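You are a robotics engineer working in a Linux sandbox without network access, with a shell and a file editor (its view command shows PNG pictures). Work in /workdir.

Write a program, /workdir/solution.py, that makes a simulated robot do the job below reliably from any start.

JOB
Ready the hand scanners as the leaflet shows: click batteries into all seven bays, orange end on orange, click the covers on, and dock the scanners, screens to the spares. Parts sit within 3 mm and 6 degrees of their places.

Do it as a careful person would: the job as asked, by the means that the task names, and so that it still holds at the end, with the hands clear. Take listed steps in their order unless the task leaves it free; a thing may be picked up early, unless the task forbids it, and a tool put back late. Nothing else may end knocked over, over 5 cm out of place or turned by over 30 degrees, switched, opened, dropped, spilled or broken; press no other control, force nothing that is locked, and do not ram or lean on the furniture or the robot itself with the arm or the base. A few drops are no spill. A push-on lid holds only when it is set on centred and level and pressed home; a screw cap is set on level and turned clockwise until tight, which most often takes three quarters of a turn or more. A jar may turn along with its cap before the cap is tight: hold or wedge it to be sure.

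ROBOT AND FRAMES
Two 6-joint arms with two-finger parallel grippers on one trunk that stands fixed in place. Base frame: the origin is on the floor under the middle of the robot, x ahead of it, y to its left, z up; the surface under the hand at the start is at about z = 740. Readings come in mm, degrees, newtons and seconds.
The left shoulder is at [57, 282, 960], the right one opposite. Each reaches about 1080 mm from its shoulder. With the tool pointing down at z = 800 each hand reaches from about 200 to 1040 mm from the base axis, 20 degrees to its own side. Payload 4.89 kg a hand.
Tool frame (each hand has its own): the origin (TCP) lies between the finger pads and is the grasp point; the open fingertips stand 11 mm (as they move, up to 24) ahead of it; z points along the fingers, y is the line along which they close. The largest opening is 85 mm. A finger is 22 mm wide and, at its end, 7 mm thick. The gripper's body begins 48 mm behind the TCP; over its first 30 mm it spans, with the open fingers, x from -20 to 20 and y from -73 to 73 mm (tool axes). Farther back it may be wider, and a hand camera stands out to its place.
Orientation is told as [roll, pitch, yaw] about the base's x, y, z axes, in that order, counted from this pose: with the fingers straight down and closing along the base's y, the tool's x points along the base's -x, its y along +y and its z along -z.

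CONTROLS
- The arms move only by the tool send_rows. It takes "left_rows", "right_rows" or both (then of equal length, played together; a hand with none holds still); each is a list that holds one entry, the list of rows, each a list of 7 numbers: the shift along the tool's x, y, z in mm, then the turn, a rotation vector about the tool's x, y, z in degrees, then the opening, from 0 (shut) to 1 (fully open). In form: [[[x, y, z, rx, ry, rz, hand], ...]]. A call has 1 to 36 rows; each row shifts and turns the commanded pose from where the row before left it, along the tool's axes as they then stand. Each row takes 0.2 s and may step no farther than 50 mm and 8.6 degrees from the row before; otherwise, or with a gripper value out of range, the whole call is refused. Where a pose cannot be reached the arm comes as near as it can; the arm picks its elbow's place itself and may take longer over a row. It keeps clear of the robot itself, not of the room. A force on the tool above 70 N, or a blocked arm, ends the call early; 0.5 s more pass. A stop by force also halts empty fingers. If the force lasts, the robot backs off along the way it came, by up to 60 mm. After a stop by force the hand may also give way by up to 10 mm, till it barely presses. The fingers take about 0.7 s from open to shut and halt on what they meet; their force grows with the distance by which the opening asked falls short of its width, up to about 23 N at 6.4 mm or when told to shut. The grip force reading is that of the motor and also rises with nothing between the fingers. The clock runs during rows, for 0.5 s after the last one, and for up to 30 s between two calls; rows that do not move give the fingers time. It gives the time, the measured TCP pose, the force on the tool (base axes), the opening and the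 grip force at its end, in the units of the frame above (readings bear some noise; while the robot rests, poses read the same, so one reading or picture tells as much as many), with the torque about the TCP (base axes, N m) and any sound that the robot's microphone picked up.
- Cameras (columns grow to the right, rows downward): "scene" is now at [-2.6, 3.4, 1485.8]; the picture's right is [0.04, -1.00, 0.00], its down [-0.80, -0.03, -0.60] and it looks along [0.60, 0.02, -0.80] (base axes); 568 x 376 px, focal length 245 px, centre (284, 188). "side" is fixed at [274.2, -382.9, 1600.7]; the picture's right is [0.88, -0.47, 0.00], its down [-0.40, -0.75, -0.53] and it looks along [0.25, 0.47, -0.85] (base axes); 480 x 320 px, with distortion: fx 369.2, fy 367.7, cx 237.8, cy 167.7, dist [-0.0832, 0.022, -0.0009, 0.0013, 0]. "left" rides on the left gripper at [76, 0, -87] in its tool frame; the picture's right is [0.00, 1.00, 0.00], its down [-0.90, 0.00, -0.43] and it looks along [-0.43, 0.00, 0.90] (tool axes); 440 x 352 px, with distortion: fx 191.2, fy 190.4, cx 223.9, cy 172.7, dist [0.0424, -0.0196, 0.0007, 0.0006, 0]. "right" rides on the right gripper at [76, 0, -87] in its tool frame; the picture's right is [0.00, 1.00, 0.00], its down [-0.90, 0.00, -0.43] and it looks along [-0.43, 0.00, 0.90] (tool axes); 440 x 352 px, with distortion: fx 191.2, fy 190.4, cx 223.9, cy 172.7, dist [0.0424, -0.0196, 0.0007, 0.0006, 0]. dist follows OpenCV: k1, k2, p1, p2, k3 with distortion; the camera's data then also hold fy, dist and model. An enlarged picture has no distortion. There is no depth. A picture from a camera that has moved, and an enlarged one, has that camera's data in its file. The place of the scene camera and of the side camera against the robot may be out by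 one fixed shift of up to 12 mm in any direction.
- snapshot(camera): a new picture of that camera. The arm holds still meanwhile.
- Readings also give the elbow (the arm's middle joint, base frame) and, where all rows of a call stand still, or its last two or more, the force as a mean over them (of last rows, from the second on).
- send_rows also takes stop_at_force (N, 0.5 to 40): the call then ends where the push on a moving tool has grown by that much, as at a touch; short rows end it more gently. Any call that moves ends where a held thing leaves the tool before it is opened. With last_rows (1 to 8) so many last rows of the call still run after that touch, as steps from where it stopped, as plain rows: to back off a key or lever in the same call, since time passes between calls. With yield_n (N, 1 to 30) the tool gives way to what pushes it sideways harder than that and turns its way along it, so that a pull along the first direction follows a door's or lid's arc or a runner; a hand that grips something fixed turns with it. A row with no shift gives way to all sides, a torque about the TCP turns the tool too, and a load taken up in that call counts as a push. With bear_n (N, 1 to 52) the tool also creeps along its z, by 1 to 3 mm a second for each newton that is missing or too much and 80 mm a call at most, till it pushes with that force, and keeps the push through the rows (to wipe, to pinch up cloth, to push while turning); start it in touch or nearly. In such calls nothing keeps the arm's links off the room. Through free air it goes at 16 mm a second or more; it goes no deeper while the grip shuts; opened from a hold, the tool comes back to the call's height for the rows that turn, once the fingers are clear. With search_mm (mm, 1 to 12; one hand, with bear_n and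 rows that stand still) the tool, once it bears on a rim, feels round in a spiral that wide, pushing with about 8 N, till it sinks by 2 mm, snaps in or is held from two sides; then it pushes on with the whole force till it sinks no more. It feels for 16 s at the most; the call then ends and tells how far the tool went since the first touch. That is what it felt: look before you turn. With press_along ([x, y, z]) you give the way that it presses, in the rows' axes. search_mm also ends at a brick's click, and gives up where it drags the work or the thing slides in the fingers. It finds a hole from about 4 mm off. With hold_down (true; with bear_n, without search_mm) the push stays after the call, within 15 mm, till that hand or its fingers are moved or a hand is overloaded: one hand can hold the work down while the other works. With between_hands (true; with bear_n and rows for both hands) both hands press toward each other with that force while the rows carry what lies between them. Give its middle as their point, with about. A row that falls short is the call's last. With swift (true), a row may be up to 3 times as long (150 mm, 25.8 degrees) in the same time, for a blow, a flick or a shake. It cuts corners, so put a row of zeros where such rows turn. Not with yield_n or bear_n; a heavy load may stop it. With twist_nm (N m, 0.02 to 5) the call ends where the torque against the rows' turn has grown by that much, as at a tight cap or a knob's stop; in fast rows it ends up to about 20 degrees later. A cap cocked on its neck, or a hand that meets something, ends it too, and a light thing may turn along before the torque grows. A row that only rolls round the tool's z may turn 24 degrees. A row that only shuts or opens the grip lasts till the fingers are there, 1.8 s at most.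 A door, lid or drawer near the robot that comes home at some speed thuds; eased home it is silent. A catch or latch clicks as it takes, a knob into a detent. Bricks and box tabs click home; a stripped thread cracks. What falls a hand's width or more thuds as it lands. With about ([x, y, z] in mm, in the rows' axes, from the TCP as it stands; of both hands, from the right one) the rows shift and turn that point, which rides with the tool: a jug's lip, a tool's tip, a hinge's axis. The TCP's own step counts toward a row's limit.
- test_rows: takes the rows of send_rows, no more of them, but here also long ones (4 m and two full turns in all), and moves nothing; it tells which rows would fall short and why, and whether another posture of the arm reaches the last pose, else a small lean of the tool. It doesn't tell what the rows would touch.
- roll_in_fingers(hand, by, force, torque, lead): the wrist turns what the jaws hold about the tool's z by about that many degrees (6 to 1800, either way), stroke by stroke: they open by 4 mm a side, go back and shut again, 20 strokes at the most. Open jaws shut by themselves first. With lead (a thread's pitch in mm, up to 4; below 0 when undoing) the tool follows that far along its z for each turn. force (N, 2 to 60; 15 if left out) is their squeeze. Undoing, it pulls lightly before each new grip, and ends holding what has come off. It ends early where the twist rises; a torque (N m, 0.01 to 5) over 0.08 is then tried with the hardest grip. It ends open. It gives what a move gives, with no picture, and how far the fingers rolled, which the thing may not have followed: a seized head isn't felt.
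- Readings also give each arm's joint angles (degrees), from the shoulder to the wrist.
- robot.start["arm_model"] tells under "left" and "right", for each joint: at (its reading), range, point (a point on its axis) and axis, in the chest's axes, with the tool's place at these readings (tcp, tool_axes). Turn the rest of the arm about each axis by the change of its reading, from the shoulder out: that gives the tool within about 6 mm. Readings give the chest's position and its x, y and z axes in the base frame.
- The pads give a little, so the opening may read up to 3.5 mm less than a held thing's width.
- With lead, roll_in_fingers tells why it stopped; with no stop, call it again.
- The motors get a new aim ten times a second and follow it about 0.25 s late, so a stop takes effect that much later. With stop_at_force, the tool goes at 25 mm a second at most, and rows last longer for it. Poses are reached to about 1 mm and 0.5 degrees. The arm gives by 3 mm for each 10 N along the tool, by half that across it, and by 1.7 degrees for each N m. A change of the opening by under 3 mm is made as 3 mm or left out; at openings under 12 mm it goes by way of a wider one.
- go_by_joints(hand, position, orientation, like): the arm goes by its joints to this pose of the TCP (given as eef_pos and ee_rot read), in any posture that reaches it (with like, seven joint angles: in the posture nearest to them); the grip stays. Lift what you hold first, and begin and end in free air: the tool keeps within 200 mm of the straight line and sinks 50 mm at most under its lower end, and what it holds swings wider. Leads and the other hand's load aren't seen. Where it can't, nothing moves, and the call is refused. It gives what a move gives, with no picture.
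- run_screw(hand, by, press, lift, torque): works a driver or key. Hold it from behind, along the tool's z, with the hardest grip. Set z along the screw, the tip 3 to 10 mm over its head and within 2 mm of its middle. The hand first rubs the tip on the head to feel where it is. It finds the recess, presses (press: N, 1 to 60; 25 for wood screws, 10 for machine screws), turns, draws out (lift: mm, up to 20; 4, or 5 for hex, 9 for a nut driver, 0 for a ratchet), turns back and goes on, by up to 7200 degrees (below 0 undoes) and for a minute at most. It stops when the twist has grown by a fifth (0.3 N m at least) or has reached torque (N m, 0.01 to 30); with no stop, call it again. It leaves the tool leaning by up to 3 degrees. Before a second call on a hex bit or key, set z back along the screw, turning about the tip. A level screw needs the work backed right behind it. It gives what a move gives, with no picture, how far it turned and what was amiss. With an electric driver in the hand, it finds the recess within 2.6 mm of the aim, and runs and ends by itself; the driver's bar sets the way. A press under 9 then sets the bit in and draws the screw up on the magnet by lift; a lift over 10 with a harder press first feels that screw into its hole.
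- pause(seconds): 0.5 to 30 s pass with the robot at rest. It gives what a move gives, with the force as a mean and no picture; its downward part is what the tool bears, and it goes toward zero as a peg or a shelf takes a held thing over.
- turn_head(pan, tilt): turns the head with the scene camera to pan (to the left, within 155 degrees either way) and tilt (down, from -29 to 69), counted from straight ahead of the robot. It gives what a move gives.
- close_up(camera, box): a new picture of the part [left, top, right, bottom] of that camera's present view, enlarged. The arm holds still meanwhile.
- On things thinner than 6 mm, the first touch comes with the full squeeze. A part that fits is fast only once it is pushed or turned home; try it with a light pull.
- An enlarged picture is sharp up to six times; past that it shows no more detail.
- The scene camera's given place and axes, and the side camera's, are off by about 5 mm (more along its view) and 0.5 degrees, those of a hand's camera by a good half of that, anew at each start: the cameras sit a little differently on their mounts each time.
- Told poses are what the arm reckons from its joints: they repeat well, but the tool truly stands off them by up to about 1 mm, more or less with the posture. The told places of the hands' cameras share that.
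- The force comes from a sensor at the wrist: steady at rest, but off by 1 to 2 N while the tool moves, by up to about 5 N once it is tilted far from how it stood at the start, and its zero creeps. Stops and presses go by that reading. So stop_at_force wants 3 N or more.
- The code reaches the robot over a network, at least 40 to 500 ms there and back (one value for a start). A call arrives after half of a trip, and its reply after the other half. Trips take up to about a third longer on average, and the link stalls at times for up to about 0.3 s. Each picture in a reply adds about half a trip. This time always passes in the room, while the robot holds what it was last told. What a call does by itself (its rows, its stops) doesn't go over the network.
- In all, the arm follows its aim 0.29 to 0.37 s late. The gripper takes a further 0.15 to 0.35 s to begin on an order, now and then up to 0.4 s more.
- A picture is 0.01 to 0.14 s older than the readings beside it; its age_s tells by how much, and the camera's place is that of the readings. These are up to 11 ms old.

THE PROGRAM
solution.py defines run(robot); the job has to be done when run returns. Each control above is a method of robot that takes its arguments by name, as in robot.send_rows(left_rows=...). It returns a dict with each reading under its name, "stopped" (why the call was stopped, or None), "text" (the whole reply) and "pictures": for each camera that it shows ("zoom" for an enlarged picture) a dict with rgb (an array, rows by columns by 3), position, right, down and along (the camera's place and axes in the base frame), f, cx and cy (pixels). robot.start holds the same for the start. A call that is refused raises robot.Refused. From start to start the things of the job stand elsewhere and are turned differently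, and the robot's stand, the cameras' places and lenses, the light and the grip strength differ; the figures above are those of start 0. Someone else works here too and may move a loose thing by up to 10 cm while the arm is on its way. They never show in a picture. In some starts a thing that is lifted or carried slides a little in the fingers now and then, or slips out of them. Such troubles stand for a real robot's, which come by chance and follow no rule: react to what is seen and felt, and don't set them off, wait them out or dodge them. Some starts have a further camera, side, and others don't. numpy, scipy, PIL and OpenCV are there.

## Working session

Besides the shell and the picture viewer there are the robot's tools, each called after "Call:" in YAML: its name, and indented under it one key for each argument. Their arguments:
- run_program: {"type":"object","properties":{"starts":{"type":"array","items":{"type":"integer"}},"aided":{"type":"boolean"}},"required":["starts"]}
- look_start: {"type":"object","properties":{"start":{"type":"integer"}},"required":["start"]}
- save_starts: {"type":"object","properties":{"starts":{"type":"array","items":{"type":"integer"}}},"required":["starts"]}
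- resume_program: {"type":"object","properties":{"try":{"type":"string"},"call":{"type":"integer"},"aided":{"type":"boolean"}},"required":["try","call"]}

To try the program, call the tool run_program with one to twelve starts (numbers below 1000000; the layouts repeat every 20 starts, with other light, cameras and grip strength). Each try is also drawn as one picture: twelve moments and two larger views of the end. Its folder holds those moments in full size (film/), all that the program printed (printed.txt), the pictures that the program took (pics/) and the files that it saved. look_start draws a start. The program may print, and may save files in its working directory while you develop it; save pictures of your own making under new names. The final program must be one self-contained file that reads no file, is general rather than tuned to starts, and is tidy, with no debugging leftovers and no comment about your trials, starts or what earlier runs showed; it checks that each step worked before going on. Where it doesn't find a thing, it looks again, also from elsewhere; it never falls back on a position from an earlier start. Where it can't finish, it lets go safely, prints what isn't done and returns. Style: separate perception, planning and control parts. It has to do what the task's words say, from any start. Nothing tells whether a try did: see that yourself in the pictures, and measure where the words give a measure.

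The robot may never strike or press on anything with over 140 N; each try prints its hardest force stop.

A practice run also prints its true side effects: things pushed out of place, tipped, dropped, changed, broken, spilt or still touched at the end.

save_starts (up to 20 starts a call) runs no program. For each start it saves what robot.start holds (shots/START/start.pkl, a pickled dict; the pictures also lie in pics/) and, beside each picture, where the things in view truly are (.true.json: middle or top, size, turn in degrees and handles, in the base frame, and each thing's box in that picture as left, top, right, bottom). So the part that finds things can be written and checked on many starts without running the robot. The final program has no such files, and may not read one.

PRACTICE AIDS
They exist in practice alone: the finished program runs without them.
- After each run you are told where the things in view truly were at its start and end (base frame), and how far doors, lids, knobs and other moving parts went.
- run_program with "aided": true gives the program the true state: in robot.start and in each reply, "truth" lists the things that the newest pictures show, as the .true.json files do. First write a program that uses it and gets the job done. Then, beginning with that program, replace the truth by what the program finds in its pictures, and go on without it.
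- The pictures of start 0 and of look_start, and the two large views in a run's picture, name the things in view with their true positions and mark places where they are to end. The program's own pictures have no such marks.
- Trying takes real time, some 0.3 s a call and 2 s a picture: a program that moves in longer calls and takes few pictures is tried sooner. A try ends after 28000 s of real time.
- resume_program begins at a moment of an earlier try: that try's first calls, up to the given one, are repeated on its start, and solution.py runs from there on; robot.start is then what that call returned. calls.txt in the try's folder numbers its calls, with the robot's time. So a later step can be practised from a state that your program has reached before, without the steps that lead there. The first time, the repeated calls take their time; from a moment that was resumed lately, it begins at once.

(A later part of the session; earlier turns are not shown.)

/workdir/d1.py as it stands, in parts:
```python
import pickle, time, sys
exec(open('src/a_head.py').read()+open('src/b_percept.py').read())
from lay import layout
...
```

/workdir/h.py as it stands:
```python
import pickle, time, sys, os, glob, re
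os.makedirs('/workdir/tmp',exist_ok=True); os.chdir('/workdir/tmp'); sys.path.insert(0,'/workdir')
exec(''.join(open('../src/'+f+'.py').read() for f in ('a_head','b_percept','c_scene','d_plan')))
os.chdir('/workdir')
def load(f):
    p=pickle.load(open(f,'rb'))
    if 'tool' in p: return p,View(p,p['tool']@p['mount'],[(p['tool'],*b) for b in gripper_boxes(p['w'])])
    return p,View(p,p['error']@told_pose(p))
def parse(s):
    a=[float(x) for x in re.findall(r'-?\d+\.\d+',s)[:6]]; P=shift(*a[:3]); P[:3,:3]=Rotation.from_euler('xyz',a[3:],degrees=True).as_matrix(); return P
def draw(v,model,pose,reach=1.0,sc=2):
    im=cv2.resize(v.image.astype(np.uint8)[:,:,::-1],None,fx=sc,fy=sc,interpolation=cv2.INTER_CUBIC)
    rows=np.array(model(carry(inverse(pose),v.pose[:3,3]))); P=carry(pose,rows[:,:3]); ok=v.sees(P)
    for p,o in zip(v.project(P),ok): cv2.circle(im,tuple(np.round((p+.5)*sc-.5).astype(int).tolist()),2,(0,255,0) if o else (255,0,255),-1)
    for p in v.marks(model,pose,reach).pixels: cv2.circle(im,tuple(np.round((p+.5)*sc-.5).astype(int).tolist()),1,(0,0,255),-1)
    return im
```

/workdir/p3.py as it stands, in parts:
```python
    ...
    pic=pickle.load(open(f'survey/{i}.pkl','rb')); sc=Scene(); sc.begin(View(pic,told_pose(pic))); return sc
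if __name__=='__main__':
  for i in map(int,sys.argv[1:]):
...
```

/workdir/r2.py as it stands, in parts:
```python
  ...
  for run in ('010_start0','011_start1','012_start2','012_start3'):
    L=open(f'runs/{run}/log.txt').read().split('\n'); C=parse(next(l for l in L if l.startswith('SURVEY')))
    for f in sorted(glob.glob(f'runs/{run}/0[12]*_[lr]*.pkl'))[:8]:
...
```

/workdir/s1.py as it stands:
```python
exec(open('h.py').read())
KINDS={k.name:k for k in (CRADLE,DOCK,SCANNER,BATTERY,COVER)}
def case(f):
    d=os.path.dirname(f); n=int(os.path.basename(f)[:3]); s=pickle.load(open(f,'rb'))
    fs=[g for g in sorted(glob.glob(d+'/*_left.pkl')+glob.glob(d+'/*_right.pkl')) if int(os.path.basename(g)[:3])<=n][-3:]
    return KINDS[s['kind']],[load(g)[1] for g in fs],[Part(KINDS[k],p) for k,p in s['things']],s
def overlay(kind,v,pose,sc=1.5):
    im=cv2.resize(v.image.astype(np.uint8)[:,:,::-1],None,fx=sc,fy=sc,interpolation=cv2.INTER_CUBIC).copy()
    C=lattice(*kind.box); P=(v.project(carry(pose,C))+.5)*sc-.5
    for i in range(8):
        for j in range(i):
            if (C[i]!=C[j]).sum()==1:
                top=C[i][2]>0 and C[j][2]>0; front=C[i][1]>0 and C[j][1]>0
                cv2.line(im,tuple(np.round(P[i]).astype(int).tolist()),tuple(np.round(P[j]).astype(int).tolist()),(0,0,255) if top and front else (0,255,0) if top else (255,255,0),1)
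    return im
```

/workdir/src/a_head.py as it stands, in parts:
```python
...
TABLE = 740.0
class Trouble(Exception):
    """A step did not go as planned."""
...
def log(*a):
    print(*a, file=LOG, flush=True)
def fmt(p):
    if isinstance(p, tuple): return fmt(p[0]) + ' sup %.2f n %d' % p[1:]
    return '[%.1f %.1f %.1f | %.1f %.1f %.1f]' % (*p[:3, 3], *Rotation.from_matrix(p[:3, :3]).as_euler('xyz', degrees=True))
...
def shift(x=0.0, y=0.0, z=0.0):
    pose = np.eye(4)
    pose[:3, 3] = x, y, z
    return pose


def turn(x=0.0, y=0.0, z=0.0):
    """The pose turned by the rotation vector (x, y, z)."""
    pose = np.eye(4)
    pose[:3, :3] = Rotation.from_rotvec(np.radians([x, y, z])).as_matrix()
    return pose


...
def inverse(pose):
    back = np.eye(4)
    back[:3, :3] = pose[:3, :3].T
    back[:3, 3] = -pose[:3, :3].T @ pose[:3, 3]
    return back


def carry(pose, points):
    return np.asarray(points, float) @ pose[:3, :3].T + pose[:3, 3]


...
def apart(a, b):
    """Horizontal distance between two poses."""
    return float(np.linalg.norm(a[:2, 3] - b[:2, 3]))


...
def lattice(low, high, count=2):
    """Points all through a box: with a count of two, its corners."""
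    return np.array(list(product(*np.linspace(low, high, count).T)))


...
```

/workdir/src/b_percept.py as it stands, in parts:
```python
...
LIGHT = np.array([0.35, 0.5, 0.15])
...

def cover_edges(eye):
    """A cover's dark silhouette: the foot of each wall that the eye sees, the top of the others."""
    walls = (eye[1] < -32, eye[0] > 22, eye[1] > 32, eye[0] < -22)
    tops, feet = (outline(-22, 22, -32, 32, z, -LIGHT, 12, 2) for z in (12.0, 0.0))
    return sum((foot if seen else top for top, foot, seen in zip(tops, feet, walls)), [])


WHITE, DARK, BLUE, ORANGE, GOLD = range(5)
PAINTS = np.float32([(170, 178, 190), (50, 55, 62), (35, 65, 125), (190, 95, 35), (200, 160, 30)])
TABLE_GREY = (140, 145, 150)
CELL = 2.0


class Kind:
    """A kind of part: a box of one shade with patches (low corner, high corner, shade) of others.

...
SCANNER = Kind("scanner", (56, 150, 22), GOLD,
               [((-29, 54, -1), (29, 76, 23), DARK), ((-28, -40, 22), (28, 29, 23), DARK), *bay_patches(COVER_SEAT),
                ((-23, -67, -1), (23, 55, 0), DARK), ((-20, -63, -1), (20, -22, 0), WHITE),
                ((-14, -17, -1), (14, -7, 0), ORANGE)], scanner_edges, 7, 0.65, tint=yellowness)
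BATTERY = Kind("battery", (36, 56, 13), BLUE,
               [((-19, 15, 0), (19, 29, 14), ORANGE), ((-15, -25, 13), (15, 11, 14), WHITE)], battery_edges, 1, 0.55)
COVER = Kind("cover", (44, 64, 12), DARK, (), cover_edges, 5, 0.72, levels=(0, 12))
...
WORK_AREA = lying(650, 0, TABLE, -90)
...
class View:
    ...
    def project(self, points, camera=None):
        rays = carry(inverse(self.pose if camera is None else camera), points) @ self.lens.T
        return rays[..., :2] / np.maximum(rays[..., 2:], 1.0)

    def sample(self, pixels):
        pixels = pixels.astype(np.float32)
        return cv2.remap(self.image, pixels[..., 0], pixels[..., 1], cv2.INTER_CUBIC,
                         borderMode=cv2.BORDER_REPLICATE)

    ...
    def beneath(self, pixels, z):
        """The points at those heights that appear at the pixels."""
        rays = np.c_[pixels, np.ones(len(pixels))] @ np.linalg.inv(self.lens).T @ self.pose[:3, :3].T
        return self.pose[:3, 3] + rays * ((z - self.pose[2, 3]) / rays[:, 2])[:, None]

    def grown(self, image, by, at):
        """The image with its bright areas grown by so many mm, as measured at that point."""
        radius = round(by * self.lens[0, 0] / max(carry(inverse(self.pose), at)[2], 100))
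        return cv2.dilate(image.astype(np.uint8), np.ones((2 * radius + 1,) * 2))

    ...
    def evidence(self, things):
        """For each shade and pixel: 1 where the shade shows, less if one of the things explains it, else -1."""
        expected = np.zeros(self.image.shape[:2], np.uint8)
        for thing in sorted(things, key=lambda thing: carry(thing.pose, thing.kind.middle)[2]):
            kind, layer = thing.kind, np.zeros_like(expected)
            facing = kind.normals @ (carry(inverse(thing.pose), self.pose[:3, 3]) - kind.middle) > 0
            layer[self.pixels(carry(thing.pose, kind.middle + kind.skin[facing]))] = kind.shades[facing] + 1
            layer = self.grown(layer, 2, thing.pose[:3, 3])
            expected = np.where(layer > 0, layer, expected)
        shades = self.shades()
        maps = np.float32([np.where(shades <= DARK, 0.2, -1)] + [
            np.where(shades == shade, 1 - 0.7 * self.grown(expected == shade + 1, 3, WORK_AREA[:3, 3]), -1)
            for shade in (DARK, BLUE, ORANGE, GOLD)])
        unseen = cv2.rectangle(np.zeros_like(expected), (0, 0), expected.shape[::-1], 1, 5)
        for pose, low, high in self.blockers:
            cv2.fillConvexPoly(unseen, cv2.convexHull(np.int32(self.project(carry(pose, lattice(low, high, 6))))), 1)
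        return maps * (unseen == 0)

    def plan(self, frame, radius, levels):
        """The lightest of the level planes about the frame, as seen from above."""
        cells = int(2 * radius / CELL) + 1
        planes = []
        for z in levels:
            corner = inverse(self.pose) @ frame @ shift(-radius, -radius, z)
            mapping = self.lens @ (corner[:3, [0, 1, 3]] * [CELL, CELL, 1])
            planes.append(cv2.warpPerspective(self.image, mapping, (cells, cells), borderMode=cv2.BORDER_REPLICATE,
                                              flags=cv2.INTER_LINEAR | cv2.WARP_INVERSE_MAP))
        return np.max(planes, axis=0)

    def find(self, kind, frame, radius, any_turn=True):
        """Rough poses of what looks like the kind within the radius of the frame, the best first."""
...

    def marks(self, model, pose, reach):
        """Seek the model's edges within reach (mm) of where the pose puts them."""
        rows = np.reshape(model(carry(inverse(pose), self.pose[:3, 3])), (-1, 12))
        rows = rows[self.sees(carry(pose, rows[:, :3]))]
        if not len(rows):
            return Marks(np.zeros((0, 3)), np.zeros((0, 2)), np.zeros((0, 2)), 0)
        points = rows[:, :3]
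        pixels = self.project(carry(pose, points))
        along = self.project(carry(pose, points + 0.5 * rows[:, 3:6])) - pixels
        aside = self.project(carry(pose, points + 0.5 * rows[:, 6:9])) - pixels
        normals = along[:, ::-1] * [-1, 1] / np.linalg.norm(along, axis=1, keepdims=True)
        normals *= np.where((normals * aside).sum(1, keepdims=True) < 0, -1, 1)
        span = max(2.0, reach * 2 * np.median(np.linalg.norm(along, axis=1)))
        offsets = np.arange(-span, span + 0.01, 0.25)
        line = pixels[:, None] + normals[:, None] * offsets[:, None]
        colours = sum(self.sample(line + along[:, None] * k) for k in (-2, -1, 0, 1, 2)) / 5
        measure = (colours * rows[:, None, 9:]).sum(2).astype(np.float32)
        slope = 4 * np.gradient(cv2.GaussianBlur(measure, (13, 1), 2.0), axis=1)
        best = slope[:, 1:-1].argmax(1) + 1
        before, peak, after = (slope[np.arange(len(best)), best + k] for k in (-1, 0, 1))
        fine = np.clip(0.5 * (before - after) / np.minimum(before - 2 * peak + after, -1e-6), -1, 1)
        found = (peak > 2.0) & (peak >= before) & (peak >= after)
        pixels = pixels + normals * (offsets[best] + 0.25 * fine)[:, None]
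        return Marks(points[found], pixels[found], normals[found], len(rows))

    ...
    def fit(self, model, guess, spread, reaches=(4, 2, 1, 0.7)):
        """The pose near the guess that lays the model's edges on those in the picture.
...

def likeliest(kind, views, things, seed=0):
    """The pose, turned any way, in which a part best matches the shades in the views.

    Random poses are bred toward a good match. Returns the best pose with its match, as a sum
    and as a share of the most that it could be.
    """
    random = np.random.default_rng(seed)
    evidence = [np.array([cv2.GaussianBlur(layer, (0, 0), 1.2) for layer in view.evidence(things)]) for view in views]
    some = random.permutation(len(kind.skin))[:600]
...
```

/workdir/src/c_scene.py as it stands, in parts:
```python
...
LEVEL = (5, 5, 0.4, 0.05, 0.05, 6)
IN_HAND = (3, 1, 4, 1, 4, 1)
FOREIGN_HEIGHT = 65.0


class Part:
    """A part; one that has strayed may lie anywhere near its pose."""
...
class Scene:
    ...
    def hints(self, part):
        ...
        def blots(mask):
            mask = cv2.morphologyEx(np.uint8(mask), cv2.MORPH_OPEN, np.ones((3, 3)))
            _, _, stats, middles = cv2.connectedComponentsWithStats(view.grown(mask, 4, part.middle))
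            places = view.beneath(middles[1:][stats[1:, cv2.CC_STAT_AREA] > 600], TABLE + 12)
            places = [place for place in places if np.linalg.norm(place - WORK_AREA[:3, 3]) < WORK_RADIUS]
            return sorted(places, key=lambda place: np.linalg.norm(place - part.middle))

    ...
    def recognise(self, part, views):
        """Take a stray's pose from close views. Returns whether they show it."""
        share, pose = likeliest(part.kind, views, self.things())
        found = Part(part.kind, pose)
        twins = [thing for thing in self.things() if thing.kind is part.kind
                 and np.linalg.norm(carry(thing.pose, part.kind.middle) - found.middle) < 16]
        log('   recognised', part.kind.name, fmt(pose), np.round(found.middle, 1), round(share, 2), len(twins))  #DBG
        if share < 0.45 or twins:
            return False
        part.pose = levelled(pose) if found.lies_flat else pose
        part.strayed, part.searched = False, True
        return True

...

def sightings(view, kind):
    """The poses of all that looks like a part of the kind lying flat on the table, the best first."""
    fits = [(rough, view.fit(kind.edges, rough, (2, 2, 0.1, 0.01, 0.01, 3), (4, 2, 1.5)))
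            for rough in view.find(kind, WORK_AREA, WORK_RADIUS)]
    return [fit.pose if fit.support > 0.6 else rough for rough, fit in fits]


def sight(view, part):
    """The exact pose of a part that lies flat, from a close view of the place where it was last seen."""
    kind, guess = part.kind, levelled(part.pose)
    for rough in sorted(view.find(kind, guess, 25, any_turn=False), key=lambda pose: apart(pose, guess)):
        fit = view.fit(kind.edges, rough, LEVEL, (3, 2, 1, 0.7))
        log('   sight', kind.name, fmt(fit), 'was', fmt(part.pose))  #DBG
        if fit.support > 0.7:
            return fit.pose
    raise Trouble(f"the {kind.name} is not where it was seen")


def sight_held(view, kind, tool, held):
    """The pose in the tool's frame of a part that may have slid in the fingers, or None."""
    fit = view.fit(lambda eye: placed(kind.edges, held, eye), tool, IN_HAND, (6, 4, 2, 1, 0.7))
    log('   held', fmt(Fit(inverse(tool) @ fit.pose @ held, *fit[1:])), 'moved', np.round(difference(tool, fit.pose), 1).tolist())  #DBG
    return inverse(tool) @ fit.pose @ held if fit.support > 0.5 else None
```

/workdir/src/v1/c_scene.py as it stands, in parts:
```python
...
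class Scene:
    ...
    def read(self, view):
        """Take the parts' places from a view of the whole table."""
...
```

View /workdir/tmp.png

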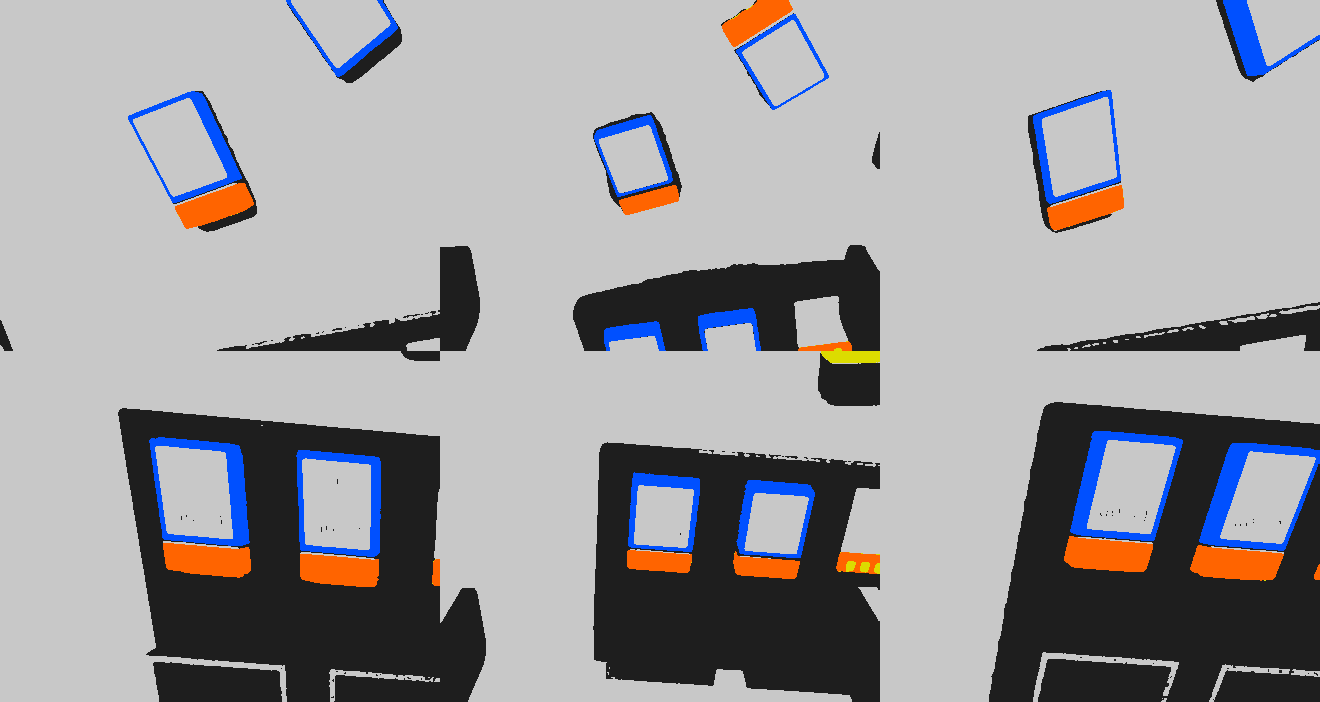

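```bash
cd /workdir; cp -r src /tmp/src_v2a; python3 - <<'E'
import re
p='src/b_percept.py'; s=open(p).read()
old=s[s.index('def cover_edges(eye):'):s.index('WHITE, DARK, BLUE')]
new='''def cover_edges(eye):
    """A cover's dark silhouette: the edges between a face that the eye sees and one that it doesn't."""
    half, axes, rows = np.array([22.0, 32.0, 6.0]), np.eye(3), []
    middle = half * axes[2]
    for along, first, second in product(range(3), (1, -1), (1, -1)):
        normals = np.array([first * axes[along - 1], second * axes[along - 2]])
        seen = normals @ (eye - middle) > np.abs(normals) @ half
        if seen[0] != seen[1]:
            outward, reach = normals.sum(0), half[along] - 2
            rows += [np.r_[middle + outward * half + s * axes[along], axes[along], -outward, -LIGHT]
                     for s in np.linspace(-reach, reach, int(reach / 2))]
    return rows


'''
s=s.replace(old,new)
old=s[s.index('        shades = self.shades()\n        maps = np.float32'):s.index('    def plan(self')]
new='''        shades = self.shades()
        maps = [np.where(shades <= DARK, 0.2, -1)]
        for shade in (DARK, BLUE, ORANGE, GOLD):
            explained = self.grown(expected == shade + 1, 3, WORK_AREA[:3, 3])
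            maps.append(np.select([shades == shade, shades == DARK], [1 - 0.7 * explained, -0.4], -1))
        unseen = cv2.rectangle(np.zeros_like(expected), (0, 0), expected.shape[::-1], 1, 5)
        for pose, low, high in self.blockers:
            cv2.fillConvexPoly(unseen, cv2.convexHull(np.int32(self.project(carry(pose, lattice(low, high, 6))))), 1)
        return np.float32(np.where(unseen, -0.4, maps))

'''
s=s.replace(old,new)
s=s.replace('''        return cv2.dilate(image.astype(np.uint8), np.ones((2 * radius + 1,) * 2))''','''        return cv2.dilate(np.float32(image), np.ones((2 * radius + 1,) * 2))''')
s=s.replace('''            layer = self.grown(layer, 2, thing.pose[:3, 3])
            expected = np.where(layer > 0, layer, expected)''','''            layer = self.grown(layer, 2, thing.pose[:3, 3])
            expected[layer > 0] = layer[layer > 0]''')
s=s.replace('''    def marks(self, model, pose, reach):''','''    def hollowness(self, cover):
        """How much darker than its middle the face of a cover is along the rim: the hollow one is, the top is not."""
        def light(x, y):
            x, y = np.meshgrid(x, y)
            return np.median(self.sample(self.project(carry(cover, np.dstack([x, y, np.full_like(x, z)])))) @ LIGHT) + 5

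        z = 12.0 * (carry(inverse(cover), self.pose[:3, 3])[2] > 6)
        inset, span = np.arange(3.0, 9.1), np.linspace(-1, 1, 15)
        bands = [min(light([sign * (22 - d)], 20 * span) for d in inset) for sign in (1, -1)]
        bands += [min(light(12 * span, [sign * (32 - d)]) for d in inset) for sign in (1, -1)]
        return 1 - sorted(bands)[1] / light(8 * span, 16 * span)

    def marks(self, model, pose, reach):''')
old=s[s.index('def likeliest('):]
new='''def likeliest(kind, views, things):
    """The pose, turned any way, in which a part best matches the shades in the views.

    Random poses are bred toward a good match, at first with much tolerance. Returns the best
    one's match, as a share of the most that it could be, and its pose.
    """
    random = np.random.default_rng(SEED[0])
    some = random.permutation(len(kind.skin))[:500]
    skin, normals, shades = kind.skin[some], kind.normals[some], kind.shades[some]
    evidence = [view.evidence(things) for view in views]

    @lru_cache(maxsize=None)
    def tolerant(by):
        return [np.array([cv2.GaussianBlur(view.grown(layer, by, WORK_AREA[:3, 3]), (0, 0), 1.2 + by) for layer in maps])
                for view, maps in zip(views, evidence)]

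    def match(turns, middles, tolerance):
        points = skin @ turns.inv().as_matrix() + middles[:, None]
        total, most = -8 * np.maximum(TABLE - 1 - tolerance - points[..., 2].min(1), 0), 0
        for view, maps in zip(views, tolerant(tolerance)):
            sight = turns.inv().apply(view.pose[:3, 3] - middles)
            facing = np.maximum(sight @ normals.T, 0) / np.linalg.norm(sight, axis=1, keepdims=True)
            total = total + (facing * maps[(shades, *view.pixels(points))]).sum(1)
            most = most + facing @ np.where(shades == WHITE, 0.2, 1)
        return total, total / most

    def likely_middles(count):
        pixels = random.random((60000, 2)) * views[1].image.shape[1::-1]
        points = views[1].beneath(pixels, TABLE + random.uniform(5, 25 + kind.size[1] / 2, len(pixels)))
        votes = sum(maps[np.setdiff1d(shades, WHITE)].max(0)[view.pixels(points)] for view, maps in zip(views, tolerant(6)))
        odds = np.exp(3 * np.float64(votes))
        return points[random.choice(len(points), count, p=odds / odds.sum())]

    def breed(count=640):
        turns, middles = Rotation.from_quat(random.normal(size=(4 * count, 4))), likely_middles(4 * count)
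        for step, tolerance in zip(np.geomspace(kind.size[1] / 5, 0.5, 28), np.repeat([6, 3, 1, 0], 7)):
            parents = np.repeat(np.argsort(-match(turns, middles, tolerance)[0])[:count // 8], 8)
            steps = random.normal(0, step, (count, 6)) * random.random((count, 1))
            flips = np.pi * np.eye(20, 3)[random.integers(20, size=count)]
            turns = turns[parents] * Rotation.from_rotvec(flips) * Rotation.from_rotvec(steps[:, 3:] * 3 / kind.size[[1, 0, 1]])
            middles = middles[parents] + steps[:, :3]
        totals, shares = match(turns, middles, 0)
        best = totals.argmax()
        pose = shift(*middles[best]) @ turn(*turns[best].as_rotvec(degrees=True)) @ shift(*-kind.middle)
        log('      bred', fmt(pose), round(totals[best]), round(shares[best], 2))  #DBG
        BRED.append((totals[best], shares[best], pose))  #DBG
        return totals[best], shares[best], pose

    return max((breed() for _ in range(3)), key=lambda result: result[0])[1:]
SEED = [0]; BRED = []  #DBG
'''
s=s.replace(old,new)
open(p,'w').write(s)
p='src/c_scene.py'; s=open(p).read()
s=s.replace("cv2.connectedComponentsWithStats(view.grown(mask, 4, part.middle))","cv2.connectedComponentsWithStats(np.uint8(view.grown(mask, 4, part.middle)))")
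open(p,'w').write(s)
E
cat > t2.py <<'E'
exec(open('s1.py').read())
for f in sys.argv[1:]:
    kind,views,things,s=case(f); t=time.time(); BRED.clear()
    share,pose=likeliest(kind,views,things)
    print(f[5:],kind.name,fmt(pose),[(round(a),round(float(b),2)) for a,b,c in BRED],'%.0fs'%(time.time()-t),[round(float(v.hollowness(pose)),2) for v in views] if kind is COVER else '',flush=True)
E
python3 t2.py runs/015_start0/*search.pkl runs/015_start1/1[345]*search.pkl runs/015_start24/*search.pkl runs/015_start25/*search.pkl
```

```text
015_start0/121_search.pkl battery [422.2 -209.7 739.2 | -0.1 -0.4 177.0] [(200, 0.66), (200, 0.66), (201, 0.66)] 4s 
015_start0/146_search.pkl battery [594.2 11.5 756.6 | -0.9 -1.5 -93.9] [(188, 0.61), (189, 0.61), (189, 0.61)] 4s 
015_start1/133_search.pkl battery [550.3 -133.9 739.0 | 0.0 0.2 -72.2] [(203, 0.64), (202, 0.64), (202, 0.64)] 4s 
015_start1/139_search.pkl battery [550.4 -133.9 739.1 | -0.1 -0.2 -72.6] [(196, 0.62), (197, 0.63), (196, 0.62)] 4s 
015_start1/145_search.pkl battery [550.3 -133.6 739.3 | -0.1 0.3 -72.9] [(125, 0.4), (126, 0.4), (126, 0.4)] 4s 
015_start1/152_search.pkl battery [640.7 482.4 764.4 | 63.0 3.0 89.9] [(85, 0.38), (86, 0.38), (87, 0.39)] 5s 
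015_start24/166_search.pkl cover [658.0 219.5 750.4 | -180.0 -0.0 -12.1] [(472, 0.94), (472, 0.94), (472, 0.94)] 4s [0.02, 0.04, 0.02]
015_start24/228_search.pkl cover [658.1 220.6 751.1 | -179.9 0.1 44.1] [(493, 0.96), (493, 0.96), (494, 0.96)] 4s [0.64, 0.52, 0.53]
015_start24/282_search.pkl cover [656.7 221.2 750.8 | 180.0 0.3 -43.2] [(486, 0.95), (486, 0.95), (487, 0.95)] 4s [0.02, 0.05, 0.01]
015_start24/340_search.pkl cover [658.2 220.5 751.1 | -180.0 0.4 88.7] [(480, 0.96), (480, 0.96), (479, 0.96)] 4s [0.73, 0.5, 0.55]
015_start24/401_search.pkl cover [659.8 221.4 750.7 | 180.0 -0.0 -89.3] [(476, 0.95), (478, 0.95), (477, 0.95)] 4s [0.01, 0.03, 0.02]
015_start24/460_search.pkl cover [657.6 220.3 750.3 | -179.9 0.2 -89.9] [(481, 0.96), (481, 0.96), (481, 0.96)] 4s [0.7, 0.5, 0.57]
015_start24/517_search.pkl cover [657.9 221.7 750.5 | 179.9 -0.1 -42.8] [(487, 0.95), (485, 0.94), (486, 0.95)] 3s [0.03, 0.04, 0.0]
015_start25/153_search.pkl cover [659.5 145.9 751.0 | 180.0 0.1 65.2] [(487, 0.96), (488, 0.96), (488, 0.96)] 3s [0.01, 0.03, 0.01]
015_start25/216_search.pkl cover [659.8 147.0 751.2 | 179.9 -0.0 -89.5] [(486, 0.97), (485, 0.97), (486, 0.97)] 3s [0.67, 0.43, 0.67]
015_start25/279_search.pkl cover [659.7 147.4 750.9 | 180.0 -0.2 -89.7] [(480, 0.96), (481, 0.96), (480, 0.96)] 4s [0.01, 0.01, 0.01]
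015_start25/333_search.pkl cover [659.3 146.7 751.2 | -180.0 0.4 44.5] [(494, 0.96), (494, 0.96), (494, 0.96)] 4s [0.67, 0.6, 0.62]
015_start25/367_search.pkl cover [658.6 152.6 750.7 | 179.9 0.1 -89.4] [(483, 0.97), (483, 0.97), (483, 0.97)] 4s [0.02, 0.01, 0.01]
015_start25/389_search.pkl cover [492.7 -135.5 750.9 | -179.9 -0.0 11.2] [(489, 0.98), (489, 0.98), (489, 0.98)] 4s [0.69, 0.42, 0.53]
015_start25/449_search.pkl cover [659.4 148.0 751.0 | -179.8 0.0 90.2] [(480, 0.96), (480, 0.96), (480, 0.96)] 4s [0.01, 0.01, 0.0]
```

```bash
cd /workdir; cat > t3.py <<'E'
exec(open('h.py').read())
KINDS={k.name:k for k in (SCANNER,BATTERY,COVER)}
def sights(d):
    n=0
    for l in open(d+'/log.txt'):
        m=re.match(r' *(\d+) t\d+ ([lr])',l)
        if m: n=int(m[1]); side={'l':'left','r':'right'}[m[2]]
        m=re.match(r'   sight (\w+) .* was (.*)',l)
        if m: yield KINDS[m[1]],f'{d}/{n+1:03d}_{side}.pkl',parse(m[2])
if __name__=='__main__':
  ims=[]
  for d in sys.argv[1:]:
    for kind,f,guess in sights(d):
        if kind is not COVER: continue
        p,v=load(f); r=v.find(kind,guess,25,any_turn=False)[0]
        fits=[v.fit(kind.edges,r,LEVEL,re_) for re_ in ((3,2,1,.7),(7,4,2,1,.7))]
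        print(f[5:],*[fmt(x) for x in fits])
        if min(x.support for x in fits)<0.85: ims.append(draw(v,kind.edges,fits[1].pose,1,2)[100:560,200:700])
  if ims: cv2.imwrite('tmp.png',np.hstack(ims[:4]))
E
python3 t3.py runs/014_start2 runs/015_start*
```

```text
014_start2/136_left.pkl [647.9 272.0 740.2 | -0.0 -0.0 -72.6] sup 0.98 n 53 [647.9 272.0 740.2 | -0.0 -0.0 -72.6] sup 0.98 n 53
014_start2/150_left.pkl [558.2 401.7 740.5 | -0.0 -0.0 -76.5] sup 1.00 n 54 [558.2 401.7 740.5 | -0.0 -0.0 -76.5] sup 1.00 n 54
014_start2/169_right.pkl [446.7 29.6 740.5 | -0.0 -0.0 65.6] sup 1.00 n 54 [446.7 29.6 740.5 | -0.0 -0.0 65.6] sup 1.00 n 54
015_start0/177_left.pkl [585.4 400.4 740.3 | -0.0 -0.0 -86.3] sup 0.94 n 51 [585.4 400.4 740.3 | -0.0 -0.0 -86.3] sup 0.94 n 51
015_start0/190_left.pkl [794.9 295.2 740.0 | -0.0 -0.0 -40.3] sup 1.00 n 54 [794.9 295.2 740.0 | -0.0 -0.0 -40.3] sup 1.00 n 54
015_start0/205_right.pkl [395.3 7.8 739.9 | -0.0 -0.0 -36.1] sup 1.00 n 54 [395.3 7.8 739.9 | -0.0 -0.0 -36.1] sup 1.00 n 54
015_start1/388_left.pkl [757.9 263.2 740.3 | -0.0 -0.0 -79.0] sup 1.00 n 54 [757.9 263.2 740.3 | -0.0 -0.0 -79.0] sup 1.00 n 54
015_start1/404_right.pkl [518.7 33.3 740.0 | 0.0 0.0 86.4] sup 0.96 n 52 [518.7 33.3 740.0 | 0.0 0.0 86.4] sup 0.96 n 52
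015_start1/422_right.pkl [644.7 168.3 739.9 | 0.0 0.0 25.9] sup 1.00 n 54 [644.7 168.3 739.9 | 0.0 0.0 25.9] sup 1.00 n 54
015_start24/137_left.pkl [435.4 -60.5 739.8 | -0.0 -0.0 -91.8] sup 1.00 n 54 [435.4 -60.5 739.8 | -0.0 -0.0 -91.8] sup 1.00 n 54
015_start24/150_left.pkl [661.7 225.1 739.9 | -0.0 0.0 -11.6] sup 0.48 n 26 [659.0 219.8 740.3 | -0.0 0.0 -14.4] sup 0.54 n 29
015_start25/123_left.pkl [773.0 141.1 740.4 | 0.0 -0.0 79.7] sup 1.00 n 54 [773.0 141.1 740.4 | 0.0 -0.0 79.7] sup 1.00 n 54
015_start25/137_right.pkl [659.6 145.9 740.4 | 0.0 0.0 65.5] sup 0.89 n 48 [659.6 145.9 740.4 | 0.0 0.0 65.5] sup 0.89 n 48
015_start26/134_left.pkl [795.1 369.1 740.2 | -0.0 -0.0 -55.3] sup 1.00 n 54 [795.1 369.1 740.2 | -0.0 -0.0 -55.3] sup 1.00 n 54
015_start26/152_left.pkl [640.5 377.1 740.5 | -0.0 -0.0 6.2] sup 1.00 n 54 [640.5 377.1 740.5 | -0.0 -0.0 6.2] sup 1.00 n 54
015_start26/167_right.pkl [632.3 254.8 740.6 | 0.0 0.0 72.0] sup 0.85 n 46 [630.4 255.4 740.4 | -0.0 -0.0 72.0] sup 0.87 n 47
015_start3/133_left.pkl [603.3 262.9 740.2 | -0.0 -0.0 -50.6] sup 1.00 n 54 [603.3 262.9 740.2 | -0.0 -0.0 -50.6] sup 1.00 n 54
015_start3/146_left.pkl [713.8 330.9 740.1 | 0.0 -0.0 73.4] sup 1.00 n 54 [713.8 330.9 740.1 | 0.0 -0.0 73.4] sup 1.00 n 54
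015_start3/165_right.pkl [536.6 38.8 739.8 | -0.0 -0.0 49.8] sup 1.00 n 54 [536.6 38.8 739.8 | -0.0 -0.0 49.8] sup 1.00 n 54
```

View /workdir/tmp.png

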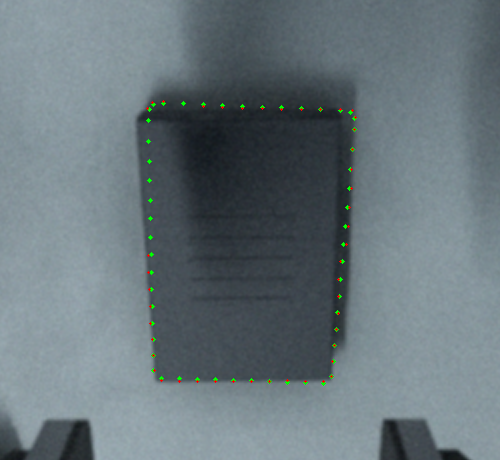

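```bash
cd /workdir; python3 - <<'E'
p='src/c_scene.py'; s=open(p).read()
old=s[s.index("    for rough in sorted(view.find(kind, guess, 25"):s.index('    raise Trouble(f"the {kind.name} is not where it was seen")\n\n\ndef sight_held')]
new='''    for rough in sorted(view.find(kind, guess, 25, any_turn=False), key=lambda pose: apart(pose, guess)):
        fit = max((view.fit(kind.edges, rough @ shift(x, y), LEVEL, (3, 2, 1, 0.7)) for x, y in product((0, -4, 4), repeat=2)),
                  key=lambda fit: fit.support)
        log('   sight', kind.name, fmt(fit), 'was', fmt(part.pose))  #DBG
        if fit.support > 0.7:
            return fit.pose
'''
s=s.replace(old,new)
old=s[s.index("        share, pose = likeliest(part.kind"):s.index("        found = Part(part.kind, pose)")]
new='''        share, pose = likeliest(part.kind, views, self.things())
        if part.kind is COVER and wrong_side(views, pose):
            pose = pose @ TURNED_OVER
'''
s=s.replace(old,new)
s=s.replace('''def sightings(view, kind):''','''def wrong_side(views, cover):
    """Whether the views show a cover's hollow side where the pose has its top, or the other way round."""
    sights = [carry(inverse(cover), view.pose[:3, 3]) - COVER.middle for view in views]
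    return sum((view.hollowness(cover) - 0.22) * (sight[2] / np.linalg.norm(sight)) ** 3
               for view, sight in zip(views, sights)) > 0


def sightings(view, kind):''')
s=s.replace("FOREIGN_HEIGHT = 65.0\n","FOREIGN_HEIGHT = 65.0\nTURNED_OVER = shift(z=COVER.size[2]) @ turn(x=180)\n")
open(p,'w').write(s)
E
cat > t4.py <<'E'
exec(open('t3.py').read().split("if __name__")[0])
import builtins
L=[]
def log(*a): L.append(' '.join(map(str,a)))
def helds(d):
    n=0; kind=None
    for l in open(d+'/log.txt'):
        m=re.match(r' *(\d+) t\d+ ([lr])',l)
        if m: n=int(m[1])
        m=re.match(r'PICK (\w+)',l)
        if m: kind=KINDS[m[1]]
        if l.startswith('   held'): yield kind,glob.glob(f'{d}/{n+1:03d}_*t.pkl')[0],l.strip()
if __name__=='__main__':
  for d in sys.argv[1:]:
    for kind,f,guess in sights(d):
        if kind is not COVER: continue
        p,v=load(f); L.clear(); sight(v,Part(kind,guess)); 
        if 'sup 1.00' not in L[-1]: print(f[5:],L[-1][:75])
    for kind,f,l in helds(d):
        if kind is not COVER: continue
        p,v=load(f); L.clear(); sight_held(v,kind,p['tool'],p['held']); print(f[5:],L[-1][8:],'| old',l[l.index('sup'):][:9],'hol %.2f'%v.hollowness(p['tool']@p['held']))
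E
python3 t4.py runs/014_start2 runs/015_start{0,1,3,26,24} | cut -c1-170 | head -42
```

```text
014_start2/136_left.pkl    sight cover [647.9 272.0 740.2 | -0.0 -0.0 -72.6] sup 0.98 n 53 was [648
014_start2/142_left.pkl [0.0 0.1 25.9 | 179.8 0.1 -89.9] sup 0.90 n 38 moved [-0.1, 0.1, -0.2, 0.1, 0.2, 0.1] | old sup 0.92  hol 0.37
014_start2/156_left.pkl [0.2 0.1 26.8 | 179.9 0.0 -89.8] sup 0.98 n 41 moved [0.1, 0.1, 0.8, 0.0, 0.1, 0.2] | old sup 0.97  hol 0.37
014_start2/175_right.pkl [-0.6 0.2 27.6 | 179.5 -0.7 -90.6] sup 0.81 n 34 moved [-0.8, -0.1, 1.6, -0.7, 0.5, -0.6] | old sup 0.87  hol 0.21
015_start0/177_left.pkl    sight cover [585.4 400.4 740.3 | -0.0 -0.0 -86.3] sup 0.94 n 51 was [582
015_start0/183_left.pkl [-0.1 0.1 22.1 | 179.9 0.1 -179.9] sup 1.00 n 42 moved [-0.1, 0.1, 0.1, 0.1, -0.1, 0.1] | old sup 0.97  hol 0.13
015_start0/196_left.pkl [-0.0 0.9 23.4 | -174.8 -0.6 -91.4] sup 0.71 n 25 moved [2.3, 0.5, -2.5, -0.7, -5.2, -1.4] | old sup 0.75  hol 0.43
015_start0/211_right.pkl [-0.6 0.2 25.1 | -178.3 -0.5 -90.0] sup 0.74 n 25 moved [0.2, -0.0, -0.9, -0.5, -1.7, -0.0] | old sup 0.69  hol 0.20
015_start1/404_right.pkl    sight cover [518.7 33.3 740.0 | 0.0 0.0 86.4] sup 0.96 n 52 was [519.1 3
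015_start1/394_left.pkl [-0.7 0.0 26.9 | 179.6 -0.1 -89.9] sup 0.86 n 31 moved [-0.9, 0.0, 0.9, -0.1, 0.4, 0.1] | old sup 0.90  hol 0.35
015_start1/410_right.pkl [-0.4 0.1 26.0 | -179.4 0.2 89.9] sup 0.74 n 31 moved [-0.6, -0.0, -0.0, -0.2, 0.6, -0.1] | old sup 0.79  hol 0.15
015_start1/428_right.pkl [0.3 -0.0 26.6 | -179.8 -0.3 90.2] sup 0.88 n 37 moved [0.2, 0.1, 0.6, 0.3, 0.2, 0.2] | old sup 0.92  hol 0.17
015_start3/139_left.pkl [0.2 0.4 24.7 | -176.4 -0.8 -90.8] sup 0.69 n 25 moved [1.8, 0.0, -1.3, -0.8, -3.6, -0.8] | old sup 0.63  hol 0.27
015_start3/152_left.pkl [0.7 -0.1 26.0 | -179.6 0.0 89.9] sup 0.93 n 39 moved [0.5, -0.1, 0.0, -0.0, 0.4, -0.1] | old sup 0.97  hol 0.22
015_start3/171_right.pkl [0.1 -0.1 26.0 | 179.6 -0.2 -89.9] sup 0.93 n 39 moved [-0.1, -0.1, -0.0, -0.2, 0.4, 0.1] | old sup 0.92  hol 0.09
015_start26/167_right.pkl    sight cover [630.4 255.4 740.4 | -0.0 -0.0 72.0] sup 0.87 n 47 was [628.
015_start26/140_left.pkl [-0.2 -0.0 30.6 | 180.0 -0.1 -89.9] sup 0.71 n 30 moved [-0.2, -0.0, 4.6, -0.1, 0.0, 0.1] | old sup 0.74  hol 0.17
015_start26/158_left.pkl [0.9 -0.0 26.4 | 179.5 -0.0 -89.8] sup 0.89 n 33 moved [0.7, -0.0, 0.4, -0.0, 0.5, 0.2] | old sup 0.90  hol 0.22
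015_start26/173_right.pkl [-2.5 0.2 26.8 | 179.7 -0.3 -90.1] sup 0.85 n 35 moved [-2.6, 0.1, 0.8, -0.3, 0.3, -0.1] | old sup 0.81  hol 0.07
015_start24/150_left.pkl    sight cover [657.7 219.5 739.9 | 0.0 0.0 -11.9] sup 0.80 n 43 was [657.8
015_start24/143_left.pkl [-0.3 -0.0 27.4 | 179.6 -0.1 -90.1] sup 0.79 n 30 moved [-0.5, -0.1, 1.4, -0.1, 0.4, -0.1] | old sup 0.78  hol 0.39
015_start24/174_left.pkl [-0.7 -0.1 13.1 | -0.3 -0.0 -90.0] sup 0.91 n 31 moved [-0.8, -0.1, -0.9, -0.0, 0.3, 0.0] | old sup 0.47  hol 0.09
015_start24/183_right.pkl [0.9 0.2 24.8 | 177.8 3.0 -0.7] sup 0.64 n 27 moved [-0.3, -0.6, 2.8, -2.2, 3.0, -0.7] | old sup 0.86  hol 0.49
015_start24/195_right.pkl [1.6 0.2 24.0 | 178.9 8.2 -0.4] sup 0.86 n 36 moved [-1.0, -0.1, -1.2, -0.4, 4.1, -0.1] | old sup 0.86  hol 0.49
015_start24/205_right.pkl [1.8 0.2 22.1 | 178.5 9.0 -0.2] sup 0.86 n 36 moved [-0.1, -0.2, -1.9, 0.0, 0.8, 0.6] | old sup 0.79  hol 0.49
015_start24/236_left.pkl [-0.4 -0.1 13.5 | -0.5 0.1 -89.8] sup 0.92 n 33 moved [-0.6, -0.1, -0.5, 0.1, 0.5, 0.2] | old sup 0.65  hol 0.55
015_start24/244_right.pkl [-0.3 -0.1 8.8 | 177.1 -3.5 4.0] sup 0.79 n 22 moved [1.1, -1.1, -13.1, -2.8, -3.6, 3.9] | old sup 0.76  hol 0.22
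015_start24/251_right.pkl [0.3 0.6 9.3 | 175.1 0.5 2.6] sup 0.58 n 26 moved [0.2, 0.2, 0.2, -2.5, 3.7, -1.4] | old sup 0.56  hol 0.21
015_start24/258_right.pkl [0.2 0.5 8.6 | 174.9 -1.3 2.6] sup 0.62 n 24 moved [-0.3, -0.6, 0.2, -1.6, -2.9, -0.9] | old sup 0.70  hol 0.23
015_start24/290_left.pkl [0.5 -0.1 13.3 | -0.4 0.5 -90.1] sup 0.97 n 35 moved [0.4, 0.1, -0.7, 0.5, 0.4, -0.1] | old sup 0.42  hol 0.09
015_start24/298_right.pkl [0.6 0.1 23.9 | 179.0 0.2 0.0] sup 0.81 n 34 moved [0.5, -0.3, 1.9, -1.0, 0.2, 0.0] | old sup 0.79  hol 0.54
015_start24/308_right.pkl [1.2 0.4 23.8 | 177.5 4.6 -0.8] sup 0.81 n 34 moved [-1.1, -0.2, -0.1, -1.2, 4.2, -0.6] | old sup 0.74  hol 0.45
015_start24/315_right.pkl [1.7 0.5 22.9 | 177.2 7.8 -0.9] sup 0.90 n 38 moved [-0.9, -0.1, -1.0, -0.0, 3.6, 0.1] | old sup 0.89  hol 0.54
015_start24/348_left.pkl [0.3 -0.1 12.5 | -0.4 0.1 -90.3] sup 0.88 n 30 moved [0.2, -0.1, -1.5, 0.1, 0.4, -0.3] | old sup 0.84  hol 0.55
015_start24/356_right.pkl [-0.4 0.0 9.2 | 178.0 -2.5 2.2] sup 0.88 n 23 moved [0.6, -0.7, -12.8, -1.9, -2.5, 2.1] | old sup 0.83  hol 0.21
015_start24/367_right.pkl [-0.2 0.5 10.1 | 176.2 0.6 0.9] sup 0.83 n 35 moved [0.5, -0.1, -0.8, -1.5, -2.2, -0.8] | old sup 0.88  hol 0.15
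015_start24/375_right.pkl [-0.3 0.5 10.2 | 175.9 0.7 0.6] sup 0.71 n 30 moved [0.1, -0.0, -0.0, -0.1, 0.0, -0.1] | old sup 0.76  hol 0.20
015_start24/409_left.pkl [0.3 -0.1 12.6 | -0.1 -0.0 -90.1] sup 0.94 n 32 moved [0.3, -0.1, -1.4, -0.0, 0.1, -0.1] | old sup 0.45  hol 0.09
015_start24/418_right.pkl [0.1 0.1 24.1 | 178.1 1.5 -0.5] sup 0.74 n 31 moved [-0.5, -0.6, 2.2, -1.9, 1.5, -0.4] | old sup 0.77  hol 0.51
015_start24/425_right.pkl [0.8 0.3 23.8 | 178.3 6.9 -0.5] sup 0.86 n 36 moved [-0.9, -0.1, -1.0, -0.2, 3.6, 0.3] | old sup 0.88  hol 0.43
015_start24/437_right.pkl [1.0 0.2 22.0 | 178.1 7.6 -0.2] sup 0.88 n 37 moved [-0.0, -0.2, -1.8, 0.4, 0.8, 0.8] | old sup 0.88  hol 0.53
015_start24/468_left.pkl [-0.3 -0.1 12.5 | -0.4 0.1 -90.0] sup 0.94 n 32 moved [-0.4, -0.1, -1.5, 0.1, 0.4, -0.0] | old sup 0.72  hol 0.51
```

```bash
cd /workdir; cat > t5.py <<'E'
exec(open('s1.py').read())
ims=[]
for f in sys.argv[1:]:
    p,v=load('runs/'+f+'.pkl'); h=sight_held(v,COVER,p['tool'],p['held'])
    v.image=255*(v.image/255)**0.6
    ims.append(draw(v,cover_edges,p['tool']@h,1,1.4)[150:])
while len(ims)%3: ims.append(ims[0]*0)
cv2.imwrite('tmp.png',np.vstack([np.hstack(ims[k:k+3]) for k in range(0,len(ims),3)]))
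E
python3 t5.py 015_start0/196_left 015_start3/139_left 015_start26/140_left 015_start26/173_right 015_start0/211_right 015_start1/410_right
```

```text
(no output)
```

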